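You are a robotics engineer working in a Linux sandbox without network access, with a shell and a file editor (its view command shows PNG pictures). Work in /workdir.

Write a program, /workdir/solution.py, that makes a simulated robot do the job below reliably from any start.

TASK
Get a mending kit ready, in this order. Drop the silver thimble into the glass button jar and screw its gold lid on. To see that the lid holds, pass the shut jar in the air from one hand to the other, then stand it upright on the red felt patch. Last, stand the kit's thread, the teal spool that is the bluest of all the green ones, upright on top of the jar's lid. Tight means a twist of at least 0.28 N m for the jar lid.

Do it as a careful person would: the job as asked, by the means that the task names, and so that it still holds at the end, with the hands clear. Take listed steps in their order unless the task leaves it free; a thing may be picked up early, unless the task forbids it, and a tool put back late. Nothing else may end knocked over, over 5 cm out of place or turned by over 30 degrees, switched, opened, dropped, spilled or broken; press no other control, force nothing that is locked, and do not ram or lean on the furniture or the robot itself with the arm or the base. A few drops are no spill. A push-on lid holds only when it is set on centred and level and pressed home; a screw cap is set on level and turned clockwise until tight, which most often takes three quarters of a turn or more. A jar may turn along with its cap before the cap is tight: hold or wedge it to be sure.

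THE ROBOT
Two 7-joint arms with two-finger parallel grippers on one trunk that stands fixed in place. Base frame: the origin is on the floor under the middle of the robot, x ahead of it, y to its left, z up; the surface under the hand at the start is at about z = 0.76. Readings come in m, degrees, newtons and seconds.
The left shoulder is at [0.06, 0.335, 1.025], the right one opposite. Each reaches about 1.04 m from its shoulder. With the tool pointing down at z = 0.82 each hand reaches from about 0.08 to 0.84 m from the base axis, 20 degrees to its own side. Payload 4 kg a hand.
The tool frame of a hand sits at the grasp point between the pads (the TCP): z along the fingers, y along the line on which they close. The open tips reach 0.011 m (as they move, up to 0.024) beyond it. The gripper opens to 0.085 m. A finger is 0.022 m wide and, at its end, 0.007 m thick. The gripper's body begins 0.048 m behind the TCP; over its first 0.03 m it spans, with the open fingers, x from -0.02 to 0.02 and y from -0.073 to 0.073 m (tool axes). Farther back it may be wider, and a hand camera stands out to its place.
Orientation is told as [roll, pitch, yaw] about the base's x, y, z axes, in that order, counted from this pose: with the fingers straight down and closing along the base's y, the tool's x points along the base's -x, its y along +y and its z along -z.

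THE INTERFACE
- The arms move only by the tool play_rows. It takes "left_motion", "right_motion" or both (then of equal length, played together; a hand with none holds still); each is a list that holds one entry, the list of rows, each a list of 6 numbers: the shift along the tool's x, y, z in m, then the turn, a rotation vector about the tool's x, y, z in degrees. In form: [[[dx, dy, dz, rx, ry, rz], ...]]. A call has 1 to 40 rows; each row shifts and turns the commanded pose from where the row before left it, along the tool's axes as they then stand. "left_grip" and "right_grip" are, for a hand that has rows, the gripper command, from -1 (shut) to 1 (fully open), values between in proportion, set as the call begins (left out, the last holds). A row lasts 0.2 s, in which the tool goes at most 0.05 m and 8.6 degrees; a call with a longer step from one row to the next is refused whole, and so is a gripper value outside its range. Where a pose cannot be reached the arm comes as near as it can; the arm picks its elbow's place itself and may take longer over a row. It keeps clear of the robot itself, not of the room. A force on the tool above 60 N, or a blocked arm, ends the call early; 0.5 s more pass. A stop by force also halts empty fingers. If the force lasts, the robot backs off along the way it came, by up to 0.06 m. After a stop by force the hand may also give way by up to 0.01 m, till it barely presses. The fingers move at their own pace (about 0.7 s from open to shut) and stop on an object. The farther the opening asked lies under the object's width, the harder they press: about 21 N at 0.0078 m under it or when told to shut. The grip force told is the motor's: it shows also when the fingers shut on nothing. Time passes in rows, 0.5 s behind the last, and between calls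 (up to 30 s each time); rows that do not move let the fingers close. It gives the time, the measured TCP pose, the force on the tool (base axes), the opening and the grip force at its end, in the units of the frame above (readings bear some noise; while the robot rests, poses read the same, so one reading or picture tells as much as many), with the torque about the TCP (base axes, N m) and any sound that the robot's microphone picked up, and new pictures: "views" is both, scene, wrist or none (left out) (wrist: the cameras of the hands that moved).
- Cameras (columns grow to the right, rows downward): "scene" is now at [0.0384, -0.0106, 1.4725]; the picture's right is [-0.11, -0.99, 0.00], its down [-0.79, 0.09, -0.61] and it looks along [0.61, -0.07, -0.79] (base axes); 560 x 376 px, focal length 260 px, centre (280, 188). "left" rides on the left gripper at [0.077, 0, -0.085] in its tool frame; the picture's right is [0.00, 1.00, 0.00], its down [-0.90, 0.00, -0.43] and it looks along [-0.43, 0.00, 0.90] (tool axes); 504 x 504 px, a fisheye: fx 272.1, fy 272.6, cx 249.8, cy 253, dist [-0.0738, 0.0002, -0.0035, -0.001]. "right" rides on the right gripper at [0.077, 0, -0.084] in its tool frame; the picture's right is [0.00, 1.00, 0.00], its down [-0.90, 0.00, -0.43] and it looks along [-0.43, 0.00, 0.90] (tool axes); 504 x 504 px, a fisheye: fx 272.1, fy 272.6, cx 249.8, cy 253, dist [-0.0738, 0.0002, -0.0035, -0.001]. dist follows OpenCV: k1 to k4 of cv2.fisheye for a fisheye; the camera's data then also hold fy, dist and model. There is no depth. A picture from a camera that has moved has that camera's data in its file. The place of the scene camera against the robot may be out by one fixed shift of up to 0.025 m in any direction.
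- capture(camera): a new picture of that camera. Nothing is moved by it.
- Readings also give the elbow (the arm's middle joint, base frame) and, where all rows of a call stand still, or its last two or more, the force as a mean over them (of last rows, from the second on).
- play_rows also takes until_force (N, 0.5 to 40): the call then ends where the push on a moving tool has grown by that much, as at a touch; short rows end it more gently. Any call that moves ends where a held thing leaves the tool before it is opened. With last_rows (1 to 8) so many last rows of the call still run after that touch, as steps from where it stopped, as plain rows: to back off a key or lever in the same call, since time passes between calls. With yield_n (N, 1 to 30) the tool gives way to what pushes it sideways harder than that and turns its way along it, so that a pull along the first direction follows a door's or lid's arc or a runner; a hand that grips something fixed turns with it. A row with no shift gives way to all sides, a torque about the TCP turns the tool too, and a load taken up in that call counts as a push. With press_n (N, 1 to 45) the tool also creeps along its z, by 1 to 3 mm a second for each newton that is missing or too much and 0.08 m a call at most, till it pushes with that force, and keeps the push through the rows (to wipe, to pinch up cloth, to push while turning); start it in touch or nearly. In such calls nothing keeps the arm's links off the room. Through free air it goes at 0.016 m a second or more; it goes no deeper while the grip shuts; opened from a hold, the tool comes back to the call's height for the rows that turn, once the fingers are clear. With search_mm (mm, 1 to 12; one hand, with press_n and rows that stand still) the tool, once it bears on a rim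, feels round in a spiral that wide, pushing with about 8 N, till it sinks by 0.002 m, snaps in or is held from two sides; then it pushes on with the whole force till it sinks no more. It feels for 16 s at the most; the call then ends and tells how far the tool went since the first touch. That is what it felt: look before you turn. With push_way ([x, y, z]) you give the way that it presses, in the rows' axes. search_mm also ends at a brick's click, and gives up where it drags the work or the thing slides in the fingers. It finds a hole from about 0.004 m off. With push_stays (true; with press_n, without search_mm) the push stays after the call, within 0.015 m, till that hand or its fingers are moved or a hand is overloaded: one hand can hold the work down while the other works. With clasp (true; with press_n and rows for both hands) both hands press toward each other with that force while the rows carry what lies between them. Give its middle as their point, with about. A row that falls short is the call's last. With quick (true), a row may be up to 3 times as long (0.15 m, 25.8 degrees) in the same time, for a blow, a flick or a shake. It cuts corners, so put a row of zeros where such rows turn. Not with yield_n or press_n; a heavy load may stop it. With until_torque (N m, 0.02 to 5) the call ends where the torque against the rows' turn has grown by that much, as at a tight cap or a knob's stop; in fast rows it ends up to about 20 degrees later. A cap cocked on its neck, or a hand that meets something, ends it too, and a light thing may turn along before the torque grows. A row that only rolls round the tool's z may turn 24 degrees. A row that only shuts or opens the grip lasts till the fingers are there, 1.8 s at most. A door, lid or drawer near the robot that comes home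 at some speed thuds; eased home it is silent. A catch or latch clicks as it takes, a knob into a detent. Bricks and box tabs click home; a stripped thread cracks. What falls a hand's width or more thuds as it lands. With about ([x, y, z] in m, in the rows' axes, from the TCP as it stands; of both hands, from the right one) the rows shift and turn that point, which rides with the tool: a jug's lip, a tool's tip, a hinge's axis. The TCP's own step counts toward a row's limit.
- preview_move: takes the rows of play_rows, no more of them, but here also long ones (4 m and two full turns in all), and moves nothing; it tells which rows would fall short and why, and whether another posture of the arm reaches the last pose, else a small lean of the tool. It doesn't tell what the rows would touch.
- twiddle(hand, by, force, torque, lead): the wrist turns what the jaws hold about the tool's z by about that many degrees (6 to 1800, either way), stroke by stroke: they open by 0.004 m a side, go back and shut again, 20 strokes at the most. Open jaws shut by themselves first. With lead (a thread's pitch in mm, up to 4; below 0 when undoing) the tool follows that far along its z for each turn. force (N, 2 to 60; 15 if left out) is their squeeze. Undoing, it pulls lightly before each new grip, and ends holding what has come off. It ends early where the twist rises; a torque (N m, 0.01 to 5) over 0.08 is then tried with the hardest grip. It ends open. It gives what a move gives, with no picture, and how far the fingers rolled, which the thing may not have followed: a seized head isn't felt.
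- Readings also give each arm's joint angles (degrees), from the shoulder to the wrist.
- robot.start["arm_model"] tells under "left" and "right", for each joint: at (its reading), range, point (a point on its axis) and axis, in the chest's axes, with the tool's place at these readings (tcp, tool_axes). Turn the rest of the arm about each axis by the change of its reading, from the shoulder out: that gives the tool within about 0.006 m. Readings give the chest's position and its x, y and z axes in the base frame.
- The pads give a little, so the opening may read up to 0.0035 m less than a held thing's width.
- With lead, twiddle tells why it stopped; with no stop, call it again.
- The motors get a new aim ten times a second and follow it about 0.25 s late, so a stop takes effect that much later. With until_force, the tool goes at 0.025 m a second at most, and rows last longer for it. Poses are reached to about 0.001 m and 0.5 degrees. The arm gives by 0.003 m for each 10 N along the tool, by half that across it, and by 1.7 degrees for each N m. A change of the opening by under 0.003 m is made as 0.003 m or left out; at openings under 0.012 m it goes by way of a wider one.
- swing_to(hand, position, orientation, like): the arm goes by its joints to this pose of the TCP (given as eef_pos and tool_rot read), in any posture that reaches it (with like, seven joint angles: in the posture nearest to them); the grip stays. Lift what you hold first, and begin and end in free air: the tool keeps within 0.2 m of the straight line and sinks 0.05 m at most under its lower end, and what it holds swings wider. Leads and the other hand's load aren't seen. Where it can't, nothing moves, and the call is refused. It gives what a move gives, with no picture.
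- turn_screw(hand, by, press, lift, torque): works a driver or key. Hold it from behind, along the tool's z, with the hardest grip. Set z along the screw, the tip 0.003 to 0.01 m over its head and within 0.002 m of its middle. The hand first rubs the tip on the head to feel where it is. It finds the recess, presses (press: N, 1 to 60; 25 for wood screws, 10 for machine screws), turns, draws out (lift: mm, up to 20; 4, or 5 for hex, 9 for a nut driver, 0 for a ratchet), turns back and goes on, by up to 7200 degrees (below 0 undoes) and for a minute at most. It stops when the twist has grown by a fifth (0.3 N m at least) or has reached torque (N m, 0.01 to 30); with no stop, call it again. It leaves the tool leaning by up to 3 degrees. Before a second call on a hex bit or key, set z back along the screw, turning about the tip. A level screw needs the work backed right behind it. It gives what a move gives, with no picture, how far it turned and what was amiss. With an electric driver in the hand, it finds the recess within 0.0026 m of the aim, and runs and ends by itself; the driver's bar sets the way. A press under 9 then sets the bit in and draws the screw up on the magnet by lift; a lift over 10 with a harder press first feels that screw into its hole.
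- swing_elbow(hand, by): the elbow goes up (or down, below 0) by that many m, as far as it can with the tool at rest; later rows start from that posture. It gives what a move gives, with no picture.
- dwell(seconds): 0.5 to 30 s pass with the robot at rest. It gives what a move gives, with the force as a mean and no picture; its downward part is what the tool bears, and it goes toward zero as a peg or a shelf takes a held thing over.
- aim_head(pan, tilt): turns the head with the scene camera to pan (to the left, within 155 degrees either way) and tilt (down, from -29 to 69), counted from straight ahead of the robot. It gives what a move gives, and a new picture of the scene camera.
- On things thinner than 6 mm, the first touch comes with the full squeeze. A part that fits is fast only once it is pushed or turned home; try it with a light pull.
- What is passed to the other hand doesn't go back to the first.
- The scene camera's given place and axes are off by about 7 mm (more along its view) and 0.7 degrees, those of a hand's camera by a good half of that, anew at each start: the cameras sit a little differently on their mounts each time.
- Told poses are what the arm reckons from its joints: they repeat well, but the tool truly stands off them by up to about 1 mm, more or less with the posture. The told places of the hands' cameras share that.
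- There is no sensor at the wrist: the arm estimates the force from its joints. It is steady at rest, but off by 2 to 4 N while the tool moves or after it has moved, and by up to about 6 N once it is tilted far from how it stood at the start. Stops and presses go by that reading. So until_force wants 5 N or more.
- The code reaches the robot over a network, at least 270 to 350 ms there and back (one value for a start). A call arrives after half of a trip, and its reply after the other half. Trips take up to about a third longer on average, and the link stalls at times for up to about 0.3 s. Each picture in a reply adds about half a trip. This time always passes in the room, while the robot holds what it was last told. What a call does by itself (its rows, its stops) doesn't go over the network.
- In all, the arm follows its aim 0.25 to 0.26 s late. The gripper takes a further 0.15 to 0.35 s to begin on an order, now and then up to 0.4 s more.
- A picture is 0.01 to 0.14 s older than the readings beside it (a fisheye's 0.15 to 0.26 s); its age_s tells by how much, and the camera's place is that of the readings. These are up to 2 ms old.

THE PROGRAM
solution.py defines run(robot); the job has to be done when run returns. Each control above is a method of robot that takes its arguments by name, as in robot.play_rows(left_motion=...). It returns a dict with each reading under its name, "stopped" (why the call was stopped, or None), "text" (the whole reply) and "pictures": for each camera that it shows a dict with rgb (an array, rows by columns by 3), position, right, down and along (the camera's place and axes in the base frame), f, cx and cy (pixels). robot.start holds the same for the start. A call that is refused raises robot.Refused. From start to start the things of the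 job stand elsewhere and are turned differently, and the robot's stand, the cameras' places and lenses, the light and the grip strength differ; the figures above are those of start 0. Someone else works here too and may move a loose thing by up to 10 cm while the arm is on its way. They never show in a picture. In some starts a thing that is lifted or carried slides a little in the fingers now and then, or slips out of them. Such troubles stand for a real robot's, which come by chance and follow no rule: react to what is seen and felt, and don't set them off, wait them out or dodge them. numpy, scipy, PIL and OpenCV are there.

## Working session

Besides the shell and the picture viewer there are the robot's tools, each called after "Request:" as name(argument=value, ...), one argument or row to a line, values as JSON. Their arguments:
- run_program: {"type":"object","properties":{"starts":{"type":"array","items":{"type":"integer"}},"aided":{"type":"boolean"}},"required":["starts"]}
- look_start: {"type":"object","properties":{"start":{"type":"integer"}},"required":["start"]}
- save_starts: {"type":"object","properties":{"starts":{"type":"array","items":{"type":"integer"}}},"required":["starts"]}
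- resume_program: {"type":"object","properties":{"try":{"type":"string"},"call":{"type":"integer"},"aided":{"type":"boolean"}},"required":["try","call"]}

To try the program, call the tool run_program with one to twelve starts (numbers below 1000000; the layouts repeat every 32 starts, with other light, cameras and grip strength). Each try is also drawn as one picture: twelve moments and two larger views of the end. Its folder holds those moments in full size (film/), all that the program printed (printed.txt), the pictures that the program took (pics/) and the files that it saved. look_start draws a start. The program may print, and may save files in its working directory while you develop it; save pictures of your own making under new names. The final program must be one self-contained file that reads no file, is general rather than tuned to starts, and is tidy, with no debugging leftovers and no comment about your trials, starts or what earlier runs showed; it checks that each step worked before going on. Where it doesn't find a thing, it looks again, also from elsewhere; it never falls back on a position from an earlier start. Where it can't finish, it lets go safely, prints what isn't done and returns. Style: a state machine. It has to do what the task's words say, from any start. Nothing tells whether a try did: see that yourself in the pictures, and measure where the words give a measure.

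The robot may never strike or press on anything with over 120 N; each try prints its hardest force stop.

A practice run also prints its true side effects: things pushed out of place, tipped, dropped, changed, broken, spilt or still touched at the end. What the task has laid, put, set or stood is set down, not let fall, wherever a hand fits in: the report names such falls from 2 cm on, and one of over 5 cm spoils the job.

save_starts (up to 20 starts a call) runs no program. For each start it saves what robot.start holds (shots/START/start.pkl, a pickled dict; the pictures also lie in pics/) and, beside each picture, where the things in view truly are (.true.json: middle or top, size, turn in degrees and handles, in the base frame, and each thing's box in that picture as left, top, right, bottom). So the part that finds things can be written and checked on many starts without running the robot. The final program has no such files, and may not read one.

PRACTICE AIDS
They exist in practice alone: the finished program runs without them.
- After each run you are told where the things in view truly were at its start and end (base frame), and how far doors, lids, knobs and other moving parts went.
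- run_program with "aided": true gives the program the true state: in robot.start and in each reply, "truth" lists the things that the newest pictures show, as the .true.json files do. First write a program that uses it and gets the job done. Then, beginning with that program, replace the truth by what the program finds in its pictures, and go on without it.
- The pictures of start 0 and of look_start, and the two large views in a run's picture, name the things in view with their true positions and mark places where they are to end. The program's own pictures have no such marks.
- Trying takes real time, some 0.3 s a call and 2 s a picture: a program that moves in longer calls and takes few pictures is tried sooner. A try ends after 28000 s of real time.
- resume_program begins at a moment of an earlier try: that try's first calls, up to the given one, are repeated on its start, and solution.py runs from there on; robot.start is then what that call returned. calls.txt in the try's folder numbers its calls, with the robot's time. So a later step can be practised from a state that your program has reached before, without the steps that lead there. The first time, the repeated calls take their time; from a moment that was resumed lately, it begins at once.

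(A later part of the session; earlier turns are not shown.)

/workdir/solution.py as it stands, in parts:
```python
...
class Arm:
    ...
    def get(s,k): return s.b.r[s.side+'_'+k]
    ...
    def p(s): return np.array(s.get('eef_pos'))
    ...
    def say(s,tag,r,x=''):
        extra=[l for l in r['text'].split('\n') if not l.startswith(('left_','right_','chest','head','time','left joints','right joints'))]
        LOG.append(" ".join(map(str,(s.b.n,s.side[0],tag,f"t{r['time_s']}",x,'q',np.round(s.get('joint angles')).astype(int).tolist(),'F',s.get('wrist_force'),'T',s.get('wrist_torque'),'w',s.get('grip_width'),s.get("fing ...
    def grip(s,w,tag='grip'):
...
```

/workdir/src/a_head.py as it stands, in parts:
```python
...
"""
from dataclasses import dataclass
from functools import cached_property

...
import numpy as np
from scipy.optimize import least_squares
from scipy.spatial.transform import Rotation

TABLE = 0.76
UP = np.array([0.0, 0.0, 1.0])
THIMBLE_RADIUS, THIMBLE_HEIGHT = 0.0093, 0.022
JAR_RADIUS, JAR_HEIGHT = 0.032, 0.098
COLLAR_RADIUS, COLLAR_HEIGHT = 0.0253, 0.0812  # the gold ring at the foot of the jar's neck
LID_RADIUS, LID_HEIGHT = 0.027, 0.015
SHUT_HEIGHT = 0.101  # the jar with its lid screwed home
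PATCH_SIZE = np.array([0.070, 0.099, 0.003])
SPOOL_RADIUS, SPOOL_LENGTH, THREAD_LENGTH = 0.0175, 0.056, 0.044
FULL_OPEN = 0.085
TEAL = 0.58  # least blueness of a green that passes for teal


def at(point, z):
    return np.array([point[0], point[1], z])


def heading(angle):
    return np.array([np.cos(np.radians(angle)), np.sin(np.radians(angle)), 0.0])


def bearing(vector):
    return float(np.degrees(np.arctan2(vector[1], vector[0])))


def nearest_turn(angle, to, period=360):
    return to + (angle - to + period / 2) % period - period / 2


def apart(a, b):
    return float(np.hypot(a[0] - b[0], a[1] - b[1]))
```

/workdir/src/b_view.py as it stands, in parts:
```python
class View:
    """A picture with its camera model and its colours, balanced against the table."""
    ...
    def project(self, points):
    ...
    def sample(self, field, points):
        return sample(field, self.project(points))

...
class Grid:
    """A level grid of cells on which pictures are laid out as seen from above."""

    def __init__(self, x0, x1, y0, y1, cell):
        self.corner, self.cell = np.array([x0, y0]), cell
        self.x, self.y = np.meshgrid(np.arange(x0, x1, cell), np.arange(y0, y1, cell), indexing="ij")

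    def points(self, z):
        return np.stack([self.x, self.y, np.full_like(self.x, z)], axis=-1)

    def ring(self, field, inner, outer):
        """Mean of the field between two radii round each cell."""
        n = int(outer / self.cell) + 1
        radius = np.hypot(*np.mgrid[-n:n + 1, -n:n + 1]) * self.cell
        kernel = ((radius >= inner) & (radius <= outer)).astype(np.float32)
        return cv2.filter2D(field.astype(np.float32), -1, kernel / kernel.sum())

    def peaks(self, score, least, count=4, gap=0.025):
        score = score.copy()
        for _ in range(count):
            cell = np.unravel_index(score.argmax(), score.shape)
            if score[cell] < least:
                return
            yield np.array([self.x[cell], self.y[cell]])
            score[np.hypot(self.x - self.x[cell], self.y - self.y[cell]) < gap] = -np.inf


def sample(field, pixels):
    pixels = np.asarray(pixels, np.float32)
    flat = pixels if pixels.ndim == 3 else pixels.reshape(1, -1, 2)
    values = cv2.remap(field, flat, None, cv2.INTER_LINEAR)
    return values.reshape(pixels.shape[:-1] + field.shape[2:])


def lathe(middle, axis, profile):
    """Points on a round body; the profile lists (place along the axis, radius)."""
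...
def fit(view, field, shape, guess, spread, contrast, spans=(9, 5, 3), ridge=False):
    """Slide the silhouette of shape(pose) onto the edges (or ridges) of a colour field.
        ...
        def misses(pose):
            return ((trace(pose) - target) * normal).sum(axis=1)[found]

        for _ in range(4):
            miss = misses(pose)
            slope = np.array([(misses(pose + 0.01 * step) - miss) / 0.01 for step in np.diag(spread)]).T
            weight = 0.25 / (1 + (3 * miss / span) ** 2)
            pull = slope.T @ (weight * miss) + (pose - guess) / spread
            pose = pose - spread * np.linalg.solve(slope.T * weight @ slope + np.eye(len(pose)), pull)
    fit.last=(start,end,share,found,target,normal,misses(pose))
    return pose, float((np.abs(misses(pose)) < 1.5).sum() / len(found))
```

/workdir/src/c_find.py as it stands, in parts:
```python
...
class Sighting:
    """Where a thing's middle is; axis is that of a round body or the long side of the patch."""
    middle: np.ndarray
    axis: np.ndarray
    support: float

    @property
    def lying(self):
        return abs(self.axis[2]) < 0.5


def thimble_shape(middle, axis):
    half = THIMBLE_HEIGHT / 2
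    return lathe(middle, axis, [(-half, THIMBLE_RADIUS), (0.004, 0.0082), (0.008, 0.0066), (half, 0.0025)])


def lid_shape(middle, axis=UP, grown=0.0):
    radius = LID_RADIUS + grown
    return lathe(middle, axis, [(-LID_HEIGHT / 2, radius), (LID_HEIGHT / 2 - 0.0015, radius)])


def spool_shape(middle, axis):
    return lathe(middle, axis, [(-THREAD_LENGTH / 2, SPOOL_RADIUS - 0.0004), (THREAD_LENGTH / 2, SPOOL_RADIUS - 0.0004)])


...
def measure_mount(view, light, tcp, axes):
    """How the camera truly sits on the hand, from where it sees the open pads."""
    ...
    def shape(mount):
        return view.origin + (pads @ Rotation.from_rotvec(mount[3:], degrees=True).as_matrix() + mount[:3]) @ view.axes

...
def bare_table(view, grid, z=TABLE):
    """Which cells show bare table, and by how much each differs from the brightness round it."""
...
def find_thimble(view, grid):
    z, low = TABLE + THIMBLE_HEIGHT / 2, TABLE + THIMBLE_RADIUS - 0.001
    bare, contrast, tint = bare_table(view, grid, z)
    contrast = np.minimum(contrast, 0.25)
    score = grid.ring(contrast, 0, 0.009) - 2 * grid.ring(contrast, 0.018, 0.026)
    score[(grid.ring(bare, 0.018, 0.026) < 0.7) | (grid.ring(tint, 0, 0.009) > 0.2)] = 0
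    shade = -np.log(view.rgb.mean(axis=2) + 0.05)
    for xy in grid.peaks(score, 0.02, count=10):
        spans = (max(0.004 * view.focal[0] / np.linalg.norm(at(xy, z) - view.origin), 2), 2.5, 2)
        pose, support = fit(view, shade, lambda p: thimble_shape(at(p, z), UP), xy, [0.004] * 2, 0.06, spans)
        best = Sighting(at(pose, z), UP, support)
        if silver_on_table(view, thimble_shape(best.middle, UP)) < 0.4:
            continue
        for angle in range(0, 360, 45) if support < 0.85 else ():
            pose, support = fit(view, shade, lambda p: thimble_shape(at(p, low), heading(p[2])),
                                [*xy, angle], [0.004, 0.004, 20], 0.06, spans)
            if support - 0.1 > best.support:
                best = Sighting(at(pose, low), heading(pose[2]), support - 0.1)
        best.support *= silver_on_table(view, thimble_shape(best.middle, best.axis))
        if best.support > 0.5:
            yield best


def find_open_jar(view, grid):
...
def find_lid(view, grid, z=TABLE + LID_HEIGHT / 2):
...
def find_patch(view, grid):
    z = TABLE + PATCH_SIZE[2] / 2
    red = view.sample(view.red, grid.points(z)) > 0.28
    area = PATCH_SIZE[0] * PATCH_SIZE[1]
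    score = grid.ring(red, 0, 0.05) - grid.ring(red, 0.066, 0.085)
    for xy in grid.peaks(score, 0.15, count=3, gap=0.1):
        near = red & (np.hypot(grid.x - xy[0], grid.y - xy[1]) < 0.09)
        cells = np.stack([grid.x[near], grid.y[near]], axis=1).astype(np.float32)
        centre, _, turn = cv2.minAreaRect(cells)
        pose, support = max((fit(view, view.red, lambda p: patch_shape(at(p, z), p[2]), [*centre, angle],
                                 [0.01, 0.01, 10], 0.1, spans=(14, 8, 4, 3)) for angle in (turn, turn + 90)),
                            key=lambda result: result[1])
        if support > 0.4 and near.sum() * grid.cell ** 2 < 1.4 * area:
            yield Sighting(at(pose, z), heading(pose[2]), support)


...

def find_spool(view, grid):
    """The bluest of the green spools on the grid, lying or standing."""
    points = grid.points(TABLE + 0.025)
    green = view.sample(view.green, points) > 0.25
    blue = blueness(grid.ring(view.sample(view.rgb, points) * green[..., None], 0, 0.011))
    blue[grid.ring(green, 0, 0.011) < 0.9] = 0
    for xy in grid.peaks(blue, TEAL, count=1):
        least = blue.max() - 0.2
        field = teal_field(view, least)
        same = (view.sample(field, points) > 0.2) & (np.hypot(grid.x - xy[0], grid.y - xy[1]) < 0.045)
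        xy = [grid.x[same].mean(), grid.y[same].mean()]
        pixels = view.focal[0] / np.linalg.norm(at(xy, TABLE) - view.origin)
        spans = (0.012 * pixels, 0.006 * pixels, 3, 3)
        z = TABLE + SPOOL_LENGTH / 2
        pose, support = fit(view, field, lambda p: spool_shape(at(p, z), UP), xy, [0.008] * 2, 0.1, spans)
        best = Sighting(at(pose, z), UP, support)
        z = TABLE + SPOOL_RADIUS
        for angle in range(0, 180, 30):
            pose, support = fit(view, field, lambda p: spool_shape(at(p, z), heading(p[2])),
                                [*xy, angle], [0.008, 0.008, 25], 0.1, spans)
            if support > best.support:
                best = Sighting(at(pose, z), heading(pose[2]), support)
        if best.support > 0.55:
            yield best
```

View /workdir/v/a.png

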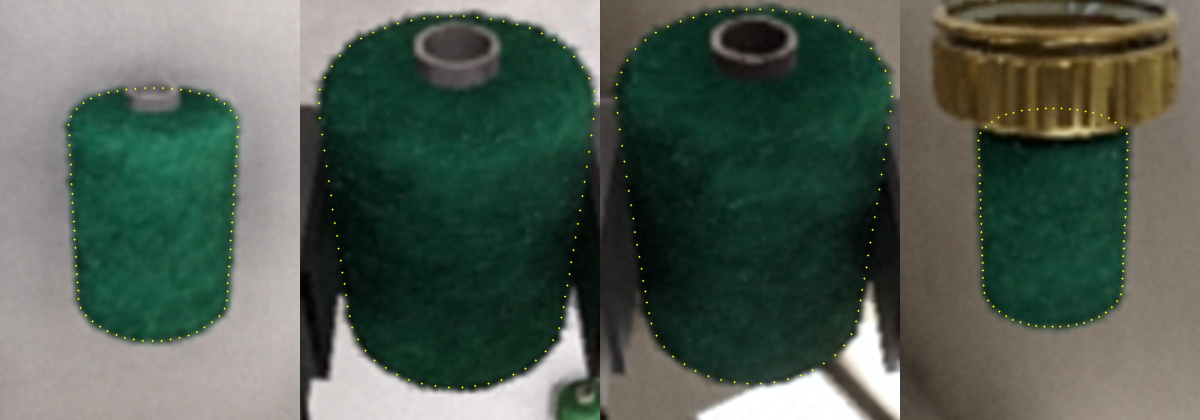

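```bash
cd /workdir && python3 - <<'EOF'
s=open('src/c_find.py').read()
s=s.replace("""    return lathe(middle, axis, [(-THREAD_LENGTH / 2, SPOOL_RADIUS - 0.0004), (THREAD_LENGTH / 2, SPOOL_RADIUS - 0.0004)])
""","""    return lathe(middle, axis, [(-0.0235, 0.0158), (-0.021, 0.0173), (0.021, 0.0173), (0.0235, 0.0158)])
""")
s=s.replace("""    support: float

""","""    support: float  # 0 to 1: how well the picture bears it out
    view: View

""")
import re
s=s.replace("UP, support)","UP, support, view)").replace("heading(pose[2]), support)","heading(pose[2]), support, view)").replace("heading(pose[2]), support - 0.1)","heading(pose[2]), support - 0.1, view)")
s=s.replace("def find_spool(view, grid):","def find_spool(view, grid, floor=TABLE):").replace("grid.points(TABLE + 0.025)","grid.points(floor + 0.025)").replace("at(xy, TABLE) - view.origin","at(xy, floor) - view.origin").replace("z = TABLE + SPOOL_LENGTH / 2","z = floor + SPOOL_LENGTH / 2").replace("z = TABLE + SPOOL_RADIUS","z = floor + SPOOL_RADIUS")
s=s.replace("""        if best.support > 0.55:
            yield best
""","""        if best.support > 0.5:
            best.support = min((blue.max() - 0.3) / 0.38, 1.0)
            yield best
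""")
s=s.replace("    def lying(self):\n        return abs(self.axis[2]) < 0.5\n","    def lying(self):\n        return abs(self.axis[2]) < 0.5\n")
s+='''
def jar_contents(view, jar):
    """The floor of the open jar as seen from above, for comparing before and after."""
    grid = Grid(-0.03, 0.03, -0.03, 0.03, 0.001)
    rgb = view.sample(view.rgb, grid.points(TABLE + 0.015) + at(jar, 0))
    return cv2.GaussianBlur(rgb, (0, 0), 1.0)[np.hypot(grid.x, grid.y) < 0.028]


def clearance_map(view, grid, ignore=None):
    """Each cell's distance from anything that is not bare table; ignore holds the points of a body to leave out."""
    z = TABLE + 0.012
    bare = bare_table(view, grid, z)[0]
    if ignore is not None:
        mask = np.zeros(view.raw.shape[:2], np.float32)
        cv2.fillConvexPoly(mask, cv2.convexHull(view.project(ignore).astype(np.int32)), 1.0)
        bare |= view.sample(cv2.dilate(mask, np.ones((9, 9))), grid.points(z)) > 0.5
    bare = cv2.morphologyEx(bare.astype(np.uint8), cv2.MORPH_CLOSE, np.ones((3, 3)))
    return np.minimum(cv2.distanceTransform(bare, cv2.DIST_L2, 3) * grid.cell, 0.3)

'''
open('src/c_find.py','w').write(s)
s=open('src/a_head.py').read()
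s=s.replace("SPOOL_RADIUS, SPOOL_LENGTH, THREAD_LENGTH = 0.0175, 0.056, 0.044","SPOOL_RADIUS, SPOOL_LENGTH = 0.0175, 0.056").replace("TEAL = 0.58","TEAL = 0.56")
s=s.replace("from functools","from enum import Enum\nfrom functools").replace("from scipy.optimize import least_squares\n","")
open('src/a_head.py','w').write(s)
s=open('src/b_view.py').read()
s=s.replace("    fit.last=(start,end,share,found,target,normal,misses(pose))\n","")
s=s.replace('''    def points(self, z):
''','''    @classmethod
    def around(cls, point, reach):
        return cls(point[0] - reach, point[0] + reach, point[1] - reach, point[1] + reach, 0.002)

    def read(self, field, points):
        return sample(field, ((points[..., :2] - self.corner) / self.cell)[..., ::-1])

    def points(self, z):
''')
open('src/b_view.py','w').write(s)
EOF
cat > src/d_arm.py <<'EOF'

class Trouble(Exception):
    """A step did not work; the job goes on from what is then the case."""


class GiveUp(Exception):
    """The job cannot be finished."""


@dataclass
class Load:
    """What a hand holds: its middle in the tool frame and the tool's tilt at which it is upright."""
    thing: str
    width: float
    middle: np.ndarray
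    upright: float


def tool_axes(aim):
    """The tool's x, y, z as columns. An aim is (the camera side's heading, the fingers' tilt that way)."""
    out, tilt = heading(aim[0]), np.radians(aim[1])
    x = np.cos(tilt) * out + np.sin(tilt) * UP
    z = np.sin(tilt) * out - np.cos(tilt) * UP
    return np.array([x, np.cross(z, x), z]).T


def tip_reach(opening):
    """How far the finger tips stand out beyond the TCP."""
    return float(np.interp(opening, [0.035, 0.054, 0.064, FULL_OPEN], [0.024, 0.0206, 0.018, 0.011]))


class Rig:
    """The robot with its latest readings; after every call it checks that no load is lost."""

    def __init__(self, robot):
        self.robot = robot
        self.readings = dict(robot.start)
        self.arms = (Arm(self, "left", 1), Arm(self, "right", -1))

    def call(self, control, **arguments):
        try:
            reply = getattr(self.robot, control)(**arguments)
        except self.robot.Refused as refusal:
            raise Trouble(f"{control} was refused: {refusal}") from refusal
        self.readings.update(reply)
        for arm in self.arms:
            told = f"({arm.side} hand): the held thing left" in (reply.get("stopped") or "")
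            if arm.load and (told or arm.width < 0.7 * arm.load.width):
                thing, arm.load = arm.load.thing, None
                raise Trouble(f"the {thing} slipped out of the {arm.side} hand")
        return reply


class Arm:
    FINGERS_DOWN = np.diag([-1.0, 1.0, -1.0])
    CAMERA = np.array([0.077, 0.0, -0.085])
    WRIST_LENGTH, WRIST_REACH = 0.31, 0.715

    def __init__(self, rig, side, sign):
        self.rig, self.side, self.sign = rig, side, sign
        self.shoulder = np.array(rig.readings["chest position"]) + [0.06, sign * 0.335, 0.0]
        self.home = np.array([0.49, sign * 0.42, TABLE + 0.27])
        self.load = None
        self.sideways = False  # wrist bent up, to hold the jar from the side
        self.mount = np.zeros(6)
        self.backdrop = View(rig.readings["pictures"][side]).light

    def read(self, name):
        return self.rig.readings[f"{self.side}_{name}"]

    @property
    def tcp(self):
        return np.array(self.read("eef_pos"))

    @property
    def axes(self):
        return Rotation.from_euler("xyz", self.read("tool_rot"), degrees=True).as_matrix() @ self.FINGERS_DOWN

    @property
    def aim(self):
        axes = self.axes
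        side = nearest_turn(bearing(axes[:, 1]) + 90, self.radial(self.tcp))
        return np.array([side, np.degrees(np.arctan2(axes[2, 0], -axes[2, 2]))])

    @property
    def width(self):
        return self.read("grip_width")

    @property
    def load_middle(self):
        return self.tcp + self.axes @ self.load.middle

    def holds(self, thing):
        return self.load is not None and self.load.thing == thing

    def radial(self, point):
        return bearing(point - self.shoulder)

    def reaches(self, point, aim):
        wrist = point - self.WRIST_LENGTH * tool_axes(aim)[:, 2]
        return np.linalg.norm(wrist - self.shoulder) < self.WRIST_REACH

    def level_heading(self, point, wrist_distance):
        """The heading of a level hand at the point that keeps the wrist that far from the shoulder."""
        distance, hand = apart(point, self.shoulder), 0.3
        cosine = (distance ** 2 + hand ** 2 - wrist_distance ** 2) / (2 * distance * hand)
        return self.radial(point) - self.sign * np.degrees(np.arccos(np.clip(cosine, -1, 1)))

    def play(self, rows, opening=None, **options):
        options[f"{self.side}_motion"] = [[[float(value) for value in row] for row in rows]]
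        if opening is not None:
            options[f"{self.side}_grip"] = float(np.clip(2 * opening / FULL_OPEN - 1, -1, 1))
        return self.rig.call("play_rows", **options)["stopped"]

    def rows(self, stops, step, turn):
        point, axes, aim = self.tcp, self.axes, self.aim
        rows = []
        for goal, goal_aim in stops:
            origin, swing = point, np.zeros(2) if goal_aim is None else np.array(goal_aim) - aim
            count = int(np.ceil(max(np.linalg.norm(goal - origin) / step, np.linalg.norm(swing) / turn, 1)))
            for share in np.arange(1, count + 1) / count:
                next_point, next_axes = origin + share * (goal - origin), tool_axes(aim + share * swing)
                rows.append([*(axes.T @ (next_point - point)),
                             *Rotation.from_matrix(axes.T @ next_axes).as_rotvec(degrees=True)])
                point, axes = next_point, next_axes
            aim = aim + swing
        return rows

    def go(self, *stops, step=0.035, turn=7.0, opening=None, exact=False):
        """Move through (point, aim) stops in free air; an aim of None is kept."""
        rows = self.rows(stops, step, turn)
        for first in range(0, len(rows), 40):
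            stopped = self.play(rows[first:first + 40], opening)
            if stopped:
                raise Trouble(f"the {self.side} arm was {stopped}")
        miss = np.linalg.norm(self.tcp - stops[-1][0])
        if miss > 0.015:
            raise Trouble(f"the {self.side} arm fell {miss:.3f} m short")
        if miss > (0.001 if exact else 0.003):
            self.play(self.rows(stops[-1:], step, turn))

    def travel(self, point, aim, height=TABLE + 0.165, **options):
        """Go up, across above everything that stands in the middle of the table, and down."""
        height = max(height, point[2])
        stops = [(at(self.tcp, height), None)] if self.tcp[2] < height - 0.005 else []
        stops += [(at(point, height), aim)] + ([(point, aim)] if point[2] < height else [])
        self.go(*stops, **options)

    def feel(self, point, force, step=0.004):
        """Move slowly toward the point; tell whether something was touched on the way."""
        return bool(self.play(self.rows([(point, None)], step, 7.0)[:40], until_force=force))

    def swing(self, point, aim, joints):
        orientation = Rotation.from_matrix(tool_axes(aim) @ self.FINGERS_DOWN).as_euler("xyz", degrees=True)
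        self.rig.call("swing_to", hand=self.side, position=[float(value) for value in point],
                      orientation=orientation.tolist(), like=joints)
        if np.linalg.norm(self.tcp - point) > 0.015:
            raise Trouble(f"the {self.side} arm did not swing through")

    def turn_sideways(self):
        if not self.sideways:
            self.travel(np.array([0.47, 0.2, TABLE + 0.32]), (-20, 0))
            self.swing(np.array([0.55, 0.12, TABLE + 0.26]), (-65, SIDE_TILT), [5, 50, 0, 115, 60, -60, 0])
            self.sideways = True

    def turn_down(self):
        if self.sideways:
            self.travel(np.array([0.55, 0.12, TABLE + 0.26]), (-65, SIDE_TILT))
            self.swing(np.array([0.47, 0.2, TABLE + 0.32]), (-20, 0), [20, 10, 0, 90, 0, 80, 0])
            self.sideways = False

    def park(self):
        """Wait at the arm's own side of the table, fingers down and elbow up."""
        self.turn_down()
        aim = (self.radial(self.home), 0)
        if abs(self.aim[0] - self.radial(self.tcp)) > 140 and self.tcp[2] > TABLE + 0.26:
            self.swing(self.home, aim, [0, 20, 0, 90, 0, 70, 0])
        if np.linalg.norm(self.tcp - self.home) > 0.01:
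            self.travel(self.home, aim, opening=None if self.load else FULL_OPEN)
        joints = self.read("joint angles")
        if abs(joints[0]) > 60 or abs(joints[2]) > 50 or joints[1] < 0 or joints[5] < 20:
            self.swing(self.home, aim, [0, 20, 0, 90, 0, 70, 0])

    def grip(self, opening):
        self.play([[0] * 6], opening)

    def take(self, thing, middle, width, upright):
        """Shut the fingers on a thing of that width whose middle is there."""
        self.grip(0)
        if abs(self.width - width) > 0.0055:
            raise Trouble(f"the {self.side} hand shut to {self.width:.3f} m on the {thing}")
        self.load = Load(thing, self.width, self.axes.T @ (middle - self.tcp) * [1, 0, 1], upright)

    def release(self, opening):
        self.load = None
        self.grip(opening)

    def withdraw(self, distance=0.085):
        self.go((self.tcp - distance * self.axes[:, 2], None), step=0.02)

    def pose_for(self, middle, side):
        """The pose that holds the load upright with its middle at that place."""
        aim = (side, self.load.upright)
        return middle - tool_axes(aim) @ self.load.middle, aim

    def lower_until_borne(self, z):
        """Lower the load, whose middle should come to rest at z, until something bears it."""
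        for _ in range(2):
            if not self.feel(self.tcp + (z - 0.012 - self.load_middle[2]) * UP, 6):
                raise Trouble(f"nothing bears the {self.load.thing}")
            if self.load_middle[2] < z + 0.004:
                return

    def look(self):
        """A picture of the hand's camera; open fingers in it also tell how the camera sits."""
        picture = self.rig.call("capture", camera=self.side)["pictures"][self.side]
        if self.width > FULL_OPEN - 0.001 and abs(self.aim[1]) < 60:
            view = View(picture)
            self.backdrop = np.maximum(self.backdrop, view.light)
            mount, support = measure_mount(view, self.backdrop, self.tcp, self.axes)
            if support > 0.4:
                self.mount = mount
        return View(picture, self.mount)

    def measure_load(self, view, field, shape):
        """Follow a load that has slid or turned between the pads."""
        tcp, axes, load = self.tcp, self.axes, self.load

        def held(pose):
            tilt = np.radians(pose[3])
            return shape(tcp + axes @ pose[:3], axes @ [np.sin(tilt), 0, -np.cos(tilt)])

        pose, support = max((fit(view, field, held, [*load.middle, load.upright + turn], [0.005, 0.001, 0.005, 10],
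                                 0.08, spans=(20, 12, 6, 4, 3)) for turn in (0, -20, 20)), key=lambda result: result[1])
        if support > 0.6:
            load.middle = pose[:3] * [1, 0, 1]
            if abs(pose[3] - load.upright) > 5:
                load.upright = pose[3]

EOF
cat > src/e_job.py <<'EOF'

@dataclass
class Grip:
    """A pose in which to shut the fingers, and the poses that lead to it."""
    arm: Arm
    point: np.ndarray
    aim: tuple
    room: float = 0.0  # the least gap between the hand and other things

    @property
    def near(self):
        return self.point - 0.08 * tool_axes(self.aim)[:, 2] + 0.015 * np.sin(np.radians(self.aim[1])) * UP

    @property
    def above(self):
        return at(self.near - 0.02 * tool_axes(self.aim)[:, 2], max(self.near[2] + 0.02, TABLE + 0.16))


def gap_to_jar(tcp, aim, opening, jar):
    """The least distance between the hand, taken as a few balls, and the standing jar."""
    balls = [(0, side * y, z, radius) for side in (-1, 1) for y, z, radius in
             ((opening / 2 + 0.006, 0.015, 0.012), (opening / 2 + 0.008, -0.01, 0.012), (0.055, -0.045, 0.02), (0.055, -0.08, 0.02))]
    balls = np.array(balls + [(0, 0, z, 0.045) for z in (-0.1, -0.15, -0.2)] + [(0.08, 0, -0.1, 0.028)])
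    centres = tcp + balls[:, :3] @ tool_axes(aim).T
    out = np.maximum(np.linalg.norm(centres[:, :2] - jar[:2], axis=1) - JAR_RADIUS, 0)
    return np.min(np.hypot(out, np.maximum(centres[:, 2] - TABLE - SHUT_HEIGHT, 0)) - balls[:, 3])


class State(Enum):
    SURVEY = "survey"
    PICK_THIMBLE = "pick_thimble"
    DROP_THIMBLE = "drop_thimble"
    CHECK_THIMBLE = "check_thimble"
    PICK_LID = "pick_lid"
    HOLD_JAR = "hold_jar"
    SEAT_LID = "seat_lid"
    SCREW_LID = "screw_lid"
    PASS_JAR = "pass_jar"
    STAND_JAR = "stand_jar"
    CHECK_JAR = "check_jar"
    FETCH_SPOOL = "fetch_spool"
    TAKE_SPOOL = "take_spool"
    STAND_SPOOL = "stand_spool"
    CHECK_SPOOL = "check_spool"
    RECOVER = "recover"
    DONE = "done"


class Step(Enum):
    THIMBLE_IN = "thimble in the jar"
    LID_ON = "lid on the jar"
    LID_TIGHT = "lid tight"
    JAR_PASSED = "jar passed from hand to hand"
    JAR_PLACED = "jar on the patch"
    SPOOL_PLACED = "spool on the lid"


THIMBLE, JAR, LID, PATCH, SPOOL = "thimble", "jar", "lid", "patch", "spool"
WORK_AREA = Grid(0.26, 1.04, -0.55, 0.62, 0.002)
LOOKOUTS = ((0.5, -0.2, 0), (0.5, 0.0, 0), (0.5, 0.2, 0), (0.48, 0.4, 0), (0.66, -0.03, 45), (0.56, 0.16, 35))  # x, y, tilt
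SHUT_LID_Z = TABLE + SHUT_HEIGHT - LID_HEIGHT / 2
LID_DEPTH = 0.0165  # from the TCP to the middle of the held lid
SIDE_GRIP_Z = TABLE + 0.045


class Job:
    def __init__(self, robot):
        self.rig = Rig(robot)
        self.left, self.right = self.rig.arms
        self.done = set()
        self.known = {}  # the latest sighting of each thing
        self.mistaken = []  # places where a close look did not bear a sighting out
        self.overview = None
        self.empty_jar = None
        self.turned = 0.0

    def run(self):
        state, troubles = State.SURVEY, 0
        try:
            for _ in range(80):
                try:
                    state = getattr(self, state.value)()
                except Trouble as trouble:
                    print(f"{state.value}: {trouble}")
                    state, troubles = State.RECOVER, troubles + 1
                if state is State.DONE:
                    print("The mending kit is ready.")
                    return
                if troubles > 10:
                    break
            raise GiveUp("too many steps went wrong")
        except GiveUp as reason:
            self.let_go()
            print(f"Stopped: {reason}. Not done: " + ", ".join(step.value for step in Step if step not in self.done))

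    # Finding things

    def find(self, thing, view, grid):
        if thing == THIMBLE:
            return list(find_thimble(view, grid))
        if thing == PATCH:
            return list(find_patch(view, grid))
        if thing == JAR and Step.LID_ON not in self.done:
            return list(find_open_jar(view, grid))
        if thing == JAR:
            return [replace(lid, middle=at(lid.middle, TABLE + JAR_HEIGHT / 2))
                    for lid in find_lid(view, grid, SHUT_LID_Z + 0.002)]
        finder, on_jar = (find_lid, SHUT_LID_Z + 0.006) if thing == LID else (find_spool, TABLE + SHUT_HEIGHT + PATCH_SIZE[2])
        found = []
        if JAR in self.known and apart(self.place(JAR), view.origin) < 0.2:
            found = [seen for seen in finder(view, Grid.around(self.place(JAR), 0.06), on_jar)
                     if apart(seen.middle, self.place(JAR)) < LID_RADIUS]
        return found or list(finder(view, grid))

    def place(self, thing):
        if thing not in self.known:
            self.search(thing)
        return self.known[thing].middle

    def spot(self, thing, view):
        """Find a thing in a close picture, first where it was and then farther round."""
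        place = self.place(thing)
        for reach in (0.035, 0.16):
            found = [seen for seen in self.find(thing, view, Grid.around(place, reach + 0.07 * (thing != SPOOL)))
                     if apart(seen.middle, place) < reach and seen.support > (0.65 if thing == THIMBLE else 0.4)]
            if found:
                return max(found, key=lambda seen: seen.support)
        return None

    def agree(self, thing, sightings, least=0.75):
        """Note the place that the most and best sightings agree on; tell whether there is one."""
        sightings = [seen for seen in sightings
                     if not any(name == thing and apart(seen.middle, place) < 0.025 for name, place in self.mistaken)]
        best = None
        for seen in sightings:
            weight = sum(other.support ** 3 for other in sightings if apart(other.middle, seen.middle) < 0.03)
            rank = weight - 0.01 * np.linalg.norm(seen.middle - seen.view.origin)
            if weight > least and (best is None or rank > best[0]):
                best = rank, seen
        if best:
            self.known[thing] = best[1]
        return best is not None

    def look_with_head(self):
        self.overview = View(self.rig.call("aim_head", pan=0, tilt=50)["pictures"]["scene"])
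        return self.overview

    def search(self, thing):
        """Look over the table with the head, then with the hands from one place after another."""
        last = self.known.pop(thing, None)
        hands = [arm for arm in self.rig.arms if not arm.holds(JAR) and not arm.sideways]
        for arm in hands:
            arm.park()
        sightings = self.find(thing, self.look_with_head(), WORK_AREA)
        hint = last or max(sightings, key=lambda seen: seen.support, default=None)
        for x, y, tilt in sorted(LOOKOUTS, key=lambda look: apart((look[0] + look[2] / 250, look[1]), hint.middle) if hint else 0):
            arm = self.left if y > 0.05 else self.right
            if arm in hands:
                self.make_way(arm)
                point = np.array([x, y, TABLE + 0.26])
                arm.travel(point, (arm.radial(point) * 0.7, tilt))
                sightings += self.find(thing, arm.look(), WORK_AREA)
                if self.agree(thing, sightings):
                    return
        if not self.agree(thing, sightings, 0.3):
            raise GiveUp(f"the {thing} is nowhere to be seen")

    def close_in(self, thing, go_and_look):
        """Look from close by, and follow the thing until it is seen where the hand expects it."""
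        for _ in range(6):
            place = self.place(thing)
            seen = self.spot(thing, go_and_look(self.known[thing]))
            if seen is None:
                self.mistaken = self.mistaken[-1:] + [(thing, place)] * (thing == THIMBLE)
                self.search(thing)
                continue
            self.known[thing] = seen
            if np.linalg.norm(seen.middle - place) < 0.02:
                return seen
        raise Trouble(f"the {thing} was not seen where it was expected")

    def free_spot(self, near):
        """A bare place in the middle of the table that both hands reach."""
        grid = Grid(0.3, 0.8, -0.36, 0.3, 0.004)
        room = clearance_map(self.overview, grid)
        for thing in (JAR, PATCH):
            place = self.place(thing)
            room = np.minimum(room, np.hypot(grid.x - place[0], grid.y - place[1]) - 0.06)
        score = np.minimum(room, 0.1) - 0.15 * np.hypot(grid.x - near[0], grid.y - near[1])
        for arm in self.rig.arms:
            score[np.hypot(grid.x - arm.shoulder[0], grid.y - arm.shoulder[1]) > 0.655] = -1
        score[grid.x < 0.45] = -1
        return next(grid.peaks(score, -1))

    # Gripping from above

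    def make_way(self, arm):
        other = self.right if arm is self.left else self.left
        if not other.holds(JAR):
            other.park()

    def plan_grip(self, arm, seen, depth, width, opening, sides=None, prefer=None, body=None):
        """The most upright pose within reach that keeps clear of the jar and, given the thing's body, of its neighbours."""
        radial = arm.radial(seen.middle)
        sides = radial + np.arange(-105, 106, 15) if sides is None else [nearest_turn(side, radial) for side in sides]
        jar = self.place(JAR)
        floor = TABLE if seen.middle[2] < TABLE + JAR_HEIGHT / 2 else seen.middle[2] - 0.02
        grid = Grid.around(seen.middle, 0.1)
        clear = None if body is None or floor > TABLE else clearance_map(seen.view, grid, body)
        reach = np.linspace(width / 2 + 0.007, opening / 2 + 0.012, 3)
        pads = np.array([(x, side * y, depth) for x in (-0.008, 0.008) for y in reach for side in (-1, 1)])
        best = None
        for aim in ((side, tilt) for side in sides if abs(side - radial) < 150 for tilt in range(0, 63, 3)):
            axes = tool_axes(aim)
            point = seen.middle - depth * axes[:, 2]
            lowest = point[2] + tip_reach(width) * axes[2, 2] - 0.011 * axes[2, 0]
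            grip = Grip(arm, point + max(floor + 0.003 - lowest, 0) * UP, aim, 0.03)
            if not (arm.reaches(grip.point, aim) and arm.reaches(grip.above, aim)):
                continue
            if floor == TABLE:
                grip.room = min(grip.room, *(gap_to_jar(point, aim, wide, jar) for point, wide in
                                             ((grip.point, opening), (grip.near, FULL_OPEN))))
            if clear is not None:
                grip.room = min(grip.room, float(grid.read(clear, grip.point + pads @ axes.T).min()) * 2)
            cost = aim[1] + 0.05 * abs(aim[0] - (radial if prefer is None else prefer)) - 2500 * min(grip.room, 0.018)
            if best is None or cost < best[0]:
                best = cost, grip
        return best[1] if best else None

    def hover(self, grip):
        if grip is None:
            raise GiveUp("the thing to pick up is out of reach")
        arm = grip.arm
        self.make_way(arm)
        if np.linalg.norm(arm.tcp - grip.near) > 0.025 or np.abs(arm.aim - grip.aim).max() > 4:
            arm.travel(grip.above, grip.aim, height=grip.above[2], opening=FULL_OPEN)
        arm.go((grip.near, grip.aim))
        return arm

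    def reach_in(self, grip, opening):
        arm = self.hover(grip)
        if opening < FULL_OPEN:
            arm.grip(opening)
        arm.go((grip.point - 0.05 * arm.axes[:, 2], grip.aim))
        if arm.feel(grip.point, 12, step=0.005):
            raise Trouble(f"the {arm.side} hand met something on its way in")
        return arm

    # States

    def survey(self):
        views = []
        for arm in self.rig.arms:
            arm.park()
        for arm in self.rig.arms:
            views += [arm.look(), View(self.rig.robot.start["pictures"][arm.side], arm.mount)]
        views.append(self.look_with_head())
        for thing in (JAR, THIMBLE, LID, PATCH):
            self.agree(thing, [seen for view in views for seen in self.find(thing, view, WORK_AREA)])
        return State.PICK_THIMBLE

    def pick_thimble(self):
        def plan(seen, body=None):
            arm = min(self.rig.arms, key=lambda arm: max(apart(place, arm.shoulder) for place in (seen.middle, self.place(JAR))))
            sides = [bearing(seen.axis), bearing(-seen.axis)] if seen.lying and body is not None else None
            return (self.plan_grip(arm, seen, 0.016, 2 * THIMBLE_RADIUS, 0.045, sides, body=body)
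                    or self.plan_grip(arm, seen, 0.016, 2 * THIMBLE_RADIUS, 0.045))

        seen = self.close_in(THIMBLE, lambda seen: self.hover(plan(seen)).look())
        grip = plan(seen, thimble_shape(seen.middle, seen.axis))
        arm = self.reach_in(grip, 0.045)
        arm.take(THIMBLE, seen.middle, 2 * THIMBLE_RADIUS, 0)
        arm.go((grip.near, None), (grip.above, None), step=0.02)
        return State.DROP_THIMBLE

    def look_into_jar(self, arm, seen):
        aims = [(arm.radial(seen.middle), tilt) for tilt in range(0, 60, 5)]
        aim = next((aim for aim in aims if arm.reaches(at(seen.middle, TABLE + 0.15), aim)), aims[-1])
        self.make_way(arm)
        arm.travel(at(seen.middle - tool_axes(aim) @ arm.CAMERA, TABLE + 0.165), aim)
        return arm.look()

    def drop_thimble(self):
        arm = next(arm for arm in self.rig.arms if arm.holds(THIMBLE))
        jar = self.close_in(JAR, lambda seen: self.look_into_jar(arm, seen))
        self.empty_jar = arm, jar_contents(jar.view, jar.middle)
        point = at(jar.middle, TABLE + JAR_HEIGHT + 0.013 + 0.0002 * arm.aim[1]) - arm.axes @ arm.load.middle
        arm.go((point + 0.02 * UP, None), (point, None), step=0.015)
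        view = arm.look()
        shift, support = fit(view, view.gold, lambda p: lathe(at(jar.middle[:2] + p, TABLE + COLLAR_HEIGHT), UP, [(0, COLLAR_RADIUS)]),
                             [0, 0], [0.004] * 2, 0.04, ridge=True)
        if support < 0.3 or np.linalg.norm(shift) > 0.006:
            raise Trouble("the jar's mouth is not under the thimble")
        arm.release(0.032)
        return State.CHECK_THIMBLE

    def check_thimble(self):
        (arm, before), self.empty_jar = self.empty_jar, None
        jar = self.close_in(JAR, lambda seen: self.look_into_jar(arm, seen))
        after = jar_contents(jar.view, jar.middle)
        change = np.abs(after * np.median(before / (after + 0.01)) - before).max(axis=1)
        if (change > 0.15).sum() < 50:
            print("check_thimble: the thimble is not in the jar")
            return State.PICK_THIMBLE
        self.done.add(Step.THIMBLE_IN)
        return State.PICK_LID

    def wait_aside(self):
        jar = self.place(JAR)
        self.right.travel(np.array([0.5, min(-0.3, jar[1] - 0.17), TABLE + 0.165]), (-30, self.right.load.upright), step=0.025)

    def pick_lid(self):
        def plan(seen, body=None):
            return self.plan_grip(self.right, seen, LID_DEPTH, 2 * LID_RADIUS, FULL_OPEN, prefer=-30, body=body)

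        self.make_way(self.right)
        if PATCH in self.known:
            self.left.travel(at(self.place(PATCH), TABLE + 0.2) - 0.04 * heading(0), (0, 0))
            self.known[PATCH] = self.spot(PATCH, self.left.look()) or self.known[PATCH]
        seen = self.close_in(LID, lambda seen: self.hover(plan(seen)).look())
        grip = plan(seen, lid_shape(seen.middle))
        self.reach_in(grip, FULL_OPEN).take(LID, seen.middle, 2 * LID_RADIUS, grip.aim[1])
        self.right.go((grip.near, None), step=0.02)
        self.wait_aside()
        return State.HOLD_JAR

    def side_pose(self, jar):
        return at(jar, SIDE_GRIP_Z), (self.left.level_heading(jar, 0.37), SIDE_TILT)

    def look_from_side(self, seen):
        point, aim = self.side_pose(seen.middle)
        self.left.turn_sideways()
        self.left.travel(point - 0.09 * tool_axes(aim)[:, 2] + 0.02 * UP, aim, height=TABLE + 0.19, opening=FULL_OPEN)
        return self.left.look()

    def hold_jar(self):
        left, before = self.left, self.place(JAR)
        jar = self.close_in(JAR, self.look_from_side)
        if apart(jar.middle, before) < 0.005:
            jar.middle = (jar.middle + 2 * before) / 3
        point, aim = self.side_pose(jar.middle)
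        left.go((point - 0.06 * tool_axes(aim)[:, 2], aim), (point, aim), step=0.015)
        left.take(JAR, jar.middle, 2 * JAR_RADIUS, SIDE_TILT)
        if Step.JAR_PASSED in self.done:
            left.go((left.tcp + 0.02 * UP, None), step=0.01)
            return State.STAND_JAR
        if apart(jar.middle, self.right.shoulder) > 0.66:
            self.set_jar_down(self.free_spot(jar.middle), TABLE, lift=0.015)
        return State.SCREW_LID if Step.LID_ON in self.done else State.SEAT_LID

    def set_jar_down(self, xy, floor, lift):
        left = self.left
        point, aim = left.pose_for(at(xy, floor + JAR_HEIGHT / 2), self.side_pose(at(xy, floor))[1][0])
        height = max(left.tcp[2], point[2] + lift)
        left.go((at(left.tcp, height), None), (at(point, height), aim), (point + 0.015 * UP, aim), step=0.018, turn=4)
        self.known[JAR].middle = at(xy, TABLE + JAR_HEIGHT / 2)
        left.lower_until_borne(floor + JAR_HEIGHT / 2)

    def stroke_range(self):
        """The right hand's headings between which its fingers keep clear of the left hand's camera."""
        side = self.left.aim[0]
        return side + 45, max(side - 45, self.right.radial(self.place(JAR)) - 155)

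    def seat_lid(self):
        right, side = self.right, self.stroke_range()[0]
        right.travel(at(self.place(JAR), TABLE + 0.17) - 0.035 * heading(side), (side, right.load.upright), step=0.025)
        view = right.look()
        right.measure_load(view, view.gold, lid_shape)
        jar = self.spot(JAR, view)
        if jar is not None and apart(jar.middle, self.left.load_middle) < 0.012:
            self.known[JAR] = jar
        rim = TABLE + JAR_HEIGHT + LID_HEIGHT / 2
        point, aim = right.pose_for(at(self.place(JAR), rim + 0.008), side)
        right.go((point + 0.015 * UP, aim), (point, aim), step=0.02, exact=True)
        for _ in range(2):
            if not right.feel(right.tcp + (rim - 0.02 - right.load_middle[2]) * UP, 6, step=0.003):
                raise Trouble("the lid met no jar")
            if right.load_middle[2] < rim + 0.003:
                break
        if right.load_middle[2] > rim - 0.0045:
            right.play([[0] * 6] * 3, press_n=8, search_mm=6, push_way=(-right.axes[2]).tolist())
        if right.load_middle[2] > rim - 0.0045:
            raise Trouble("the lid did not sink onto the neck")
        self.known[JAR].middle = (self.place(JAR) + at(right.load_middle, self.place(JAR)[2])) / 2
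        self.done.add(Step.LID_ON)
        self.turned = 0.0
        right.release(0.068)
        return State.SCREW_LID

    def regrip_lid(self, side):
        right, point = self.right, at(self.place(JAR), SHUT_LID_Z + LID_DEPTH - 0.001)
        if np.linalg.norm(right.tcp - point) > 0.02:
            right.travel(point + 0.03 * UP, (side, 0), opening=0.068)
        right.go((point, (side, 0)), exact=True)
        right.take(LID, at(point, SHUT_LID_Z), 2 * LID_RADIUS, 0)

    def turn_lid(self, angle, step, **options):
        """One clockwise stroke; tell whether the twist stopped it, and the twist that the fingers then let go of."""
        right, start = self.right, self.right.aim[0]
        stopped = right.play([[0, 0, 0, 0, 0, step]] * int(angle / step), **options)
        self.turned += start - right.aim[0]
        loaded = right.read("wrist_torque")[2]
        right.release(0.068)
        return bool(stopped) and "torque" in stopped, loaded - right.read("wrist_torque")[2]

    def screw_lid(self):
        high, low = self.stroke_range()
        for _ in range(24):
            self.regrip_lid(high)
            stopped, twist = self.turn_lid(high - low, 5, press_n=4, until_torque=0.28)
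            if stopped or twist > 0.25:
                self.regrip_lid(min(high, max(self.right.aim[0], low + 20)))
                stopped, twist = self.turn_lid(15, 1.5, until_torque=0.7)
                if stopped or twist > 0.3:
                    self.done.add(Step.LID_TIGHT)
                    return State.PASS_JAR
            if self.turned > 720:
                break
        raise GiveUp("the lid does not get tight")

    def pass_jar(self):
        left, right = self.rig.arms
        if left.holds(JAR):
            left.release(FULL_OPEN)
            left.withdraw()
        else:
            self.close_in(JAR, self.look_from_side)
        point, aim = self.side_pose(self.place(JAR))
        self.regrip_lid(aim[0] + 10)
        right.load.thing = JAR
        right.go((right.tcp + 0.055 * UP, None), step=0.012)
        jar = right.load_middle + (TABLE + JAR_HEIGHT / 2 - SHUT_LID_Z) * UP
        point = point + (jar[2] - TABLE - JAR_HEIGHT / 2) * UP
        left.go((point - 0.06 * tool_axes(aim)[:, 2], aim), (point, aim), step=0.015)
        left.take(JAR, jar, 2 * JAR_RADIUS, SIDE_TILT)
        right.release(0.075)
        right.withdraw()
        right.park()
        self.done.add(Step.JAR_PASSED)
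        return State.STAND_JAR

    def stand_jar(self):
        self.set_jar_down(self.place(PATCH), TABLE + PATCH_SIZE[2], lift=0.02)
        self.left.release(FULL_OPEN)
        self.left.withdraw()
        return State.CHECK_JAR

    def jar_is_on_patch(self, margin):
        offset, along = at(self.place(JAR) - self.place(PATCH), 0), self.known[PATCH].axis
        return abs(offset @ along) < 0.012 + margin and abs(offset @ np.cross(UP, along)) < margin

    def check_jar(self):
        self.left.go((self.left.tcp + 0.06 * UP, None))
        view = self.left.look()
        jar, patch = self.spot(JAR, view), self.spot(PATCH, view)
        if jar is None or patch is None:
            self.left.park()
        for thing, seen in ((JAR, jar), (PATCH, patch)):
            if seen is None:
                self.search(thing)
            else:
                self.known[thing] = seen
        if not self.jar_is_on_patch(0.006):
            print("check_jar: the jar is not in the middle of the patch")
            return State.HOLD_JAR
        self.done.add(Step.JAR_PLACED)
        return State.FETCH_SPOOL

    def plan_spool(self, seen):
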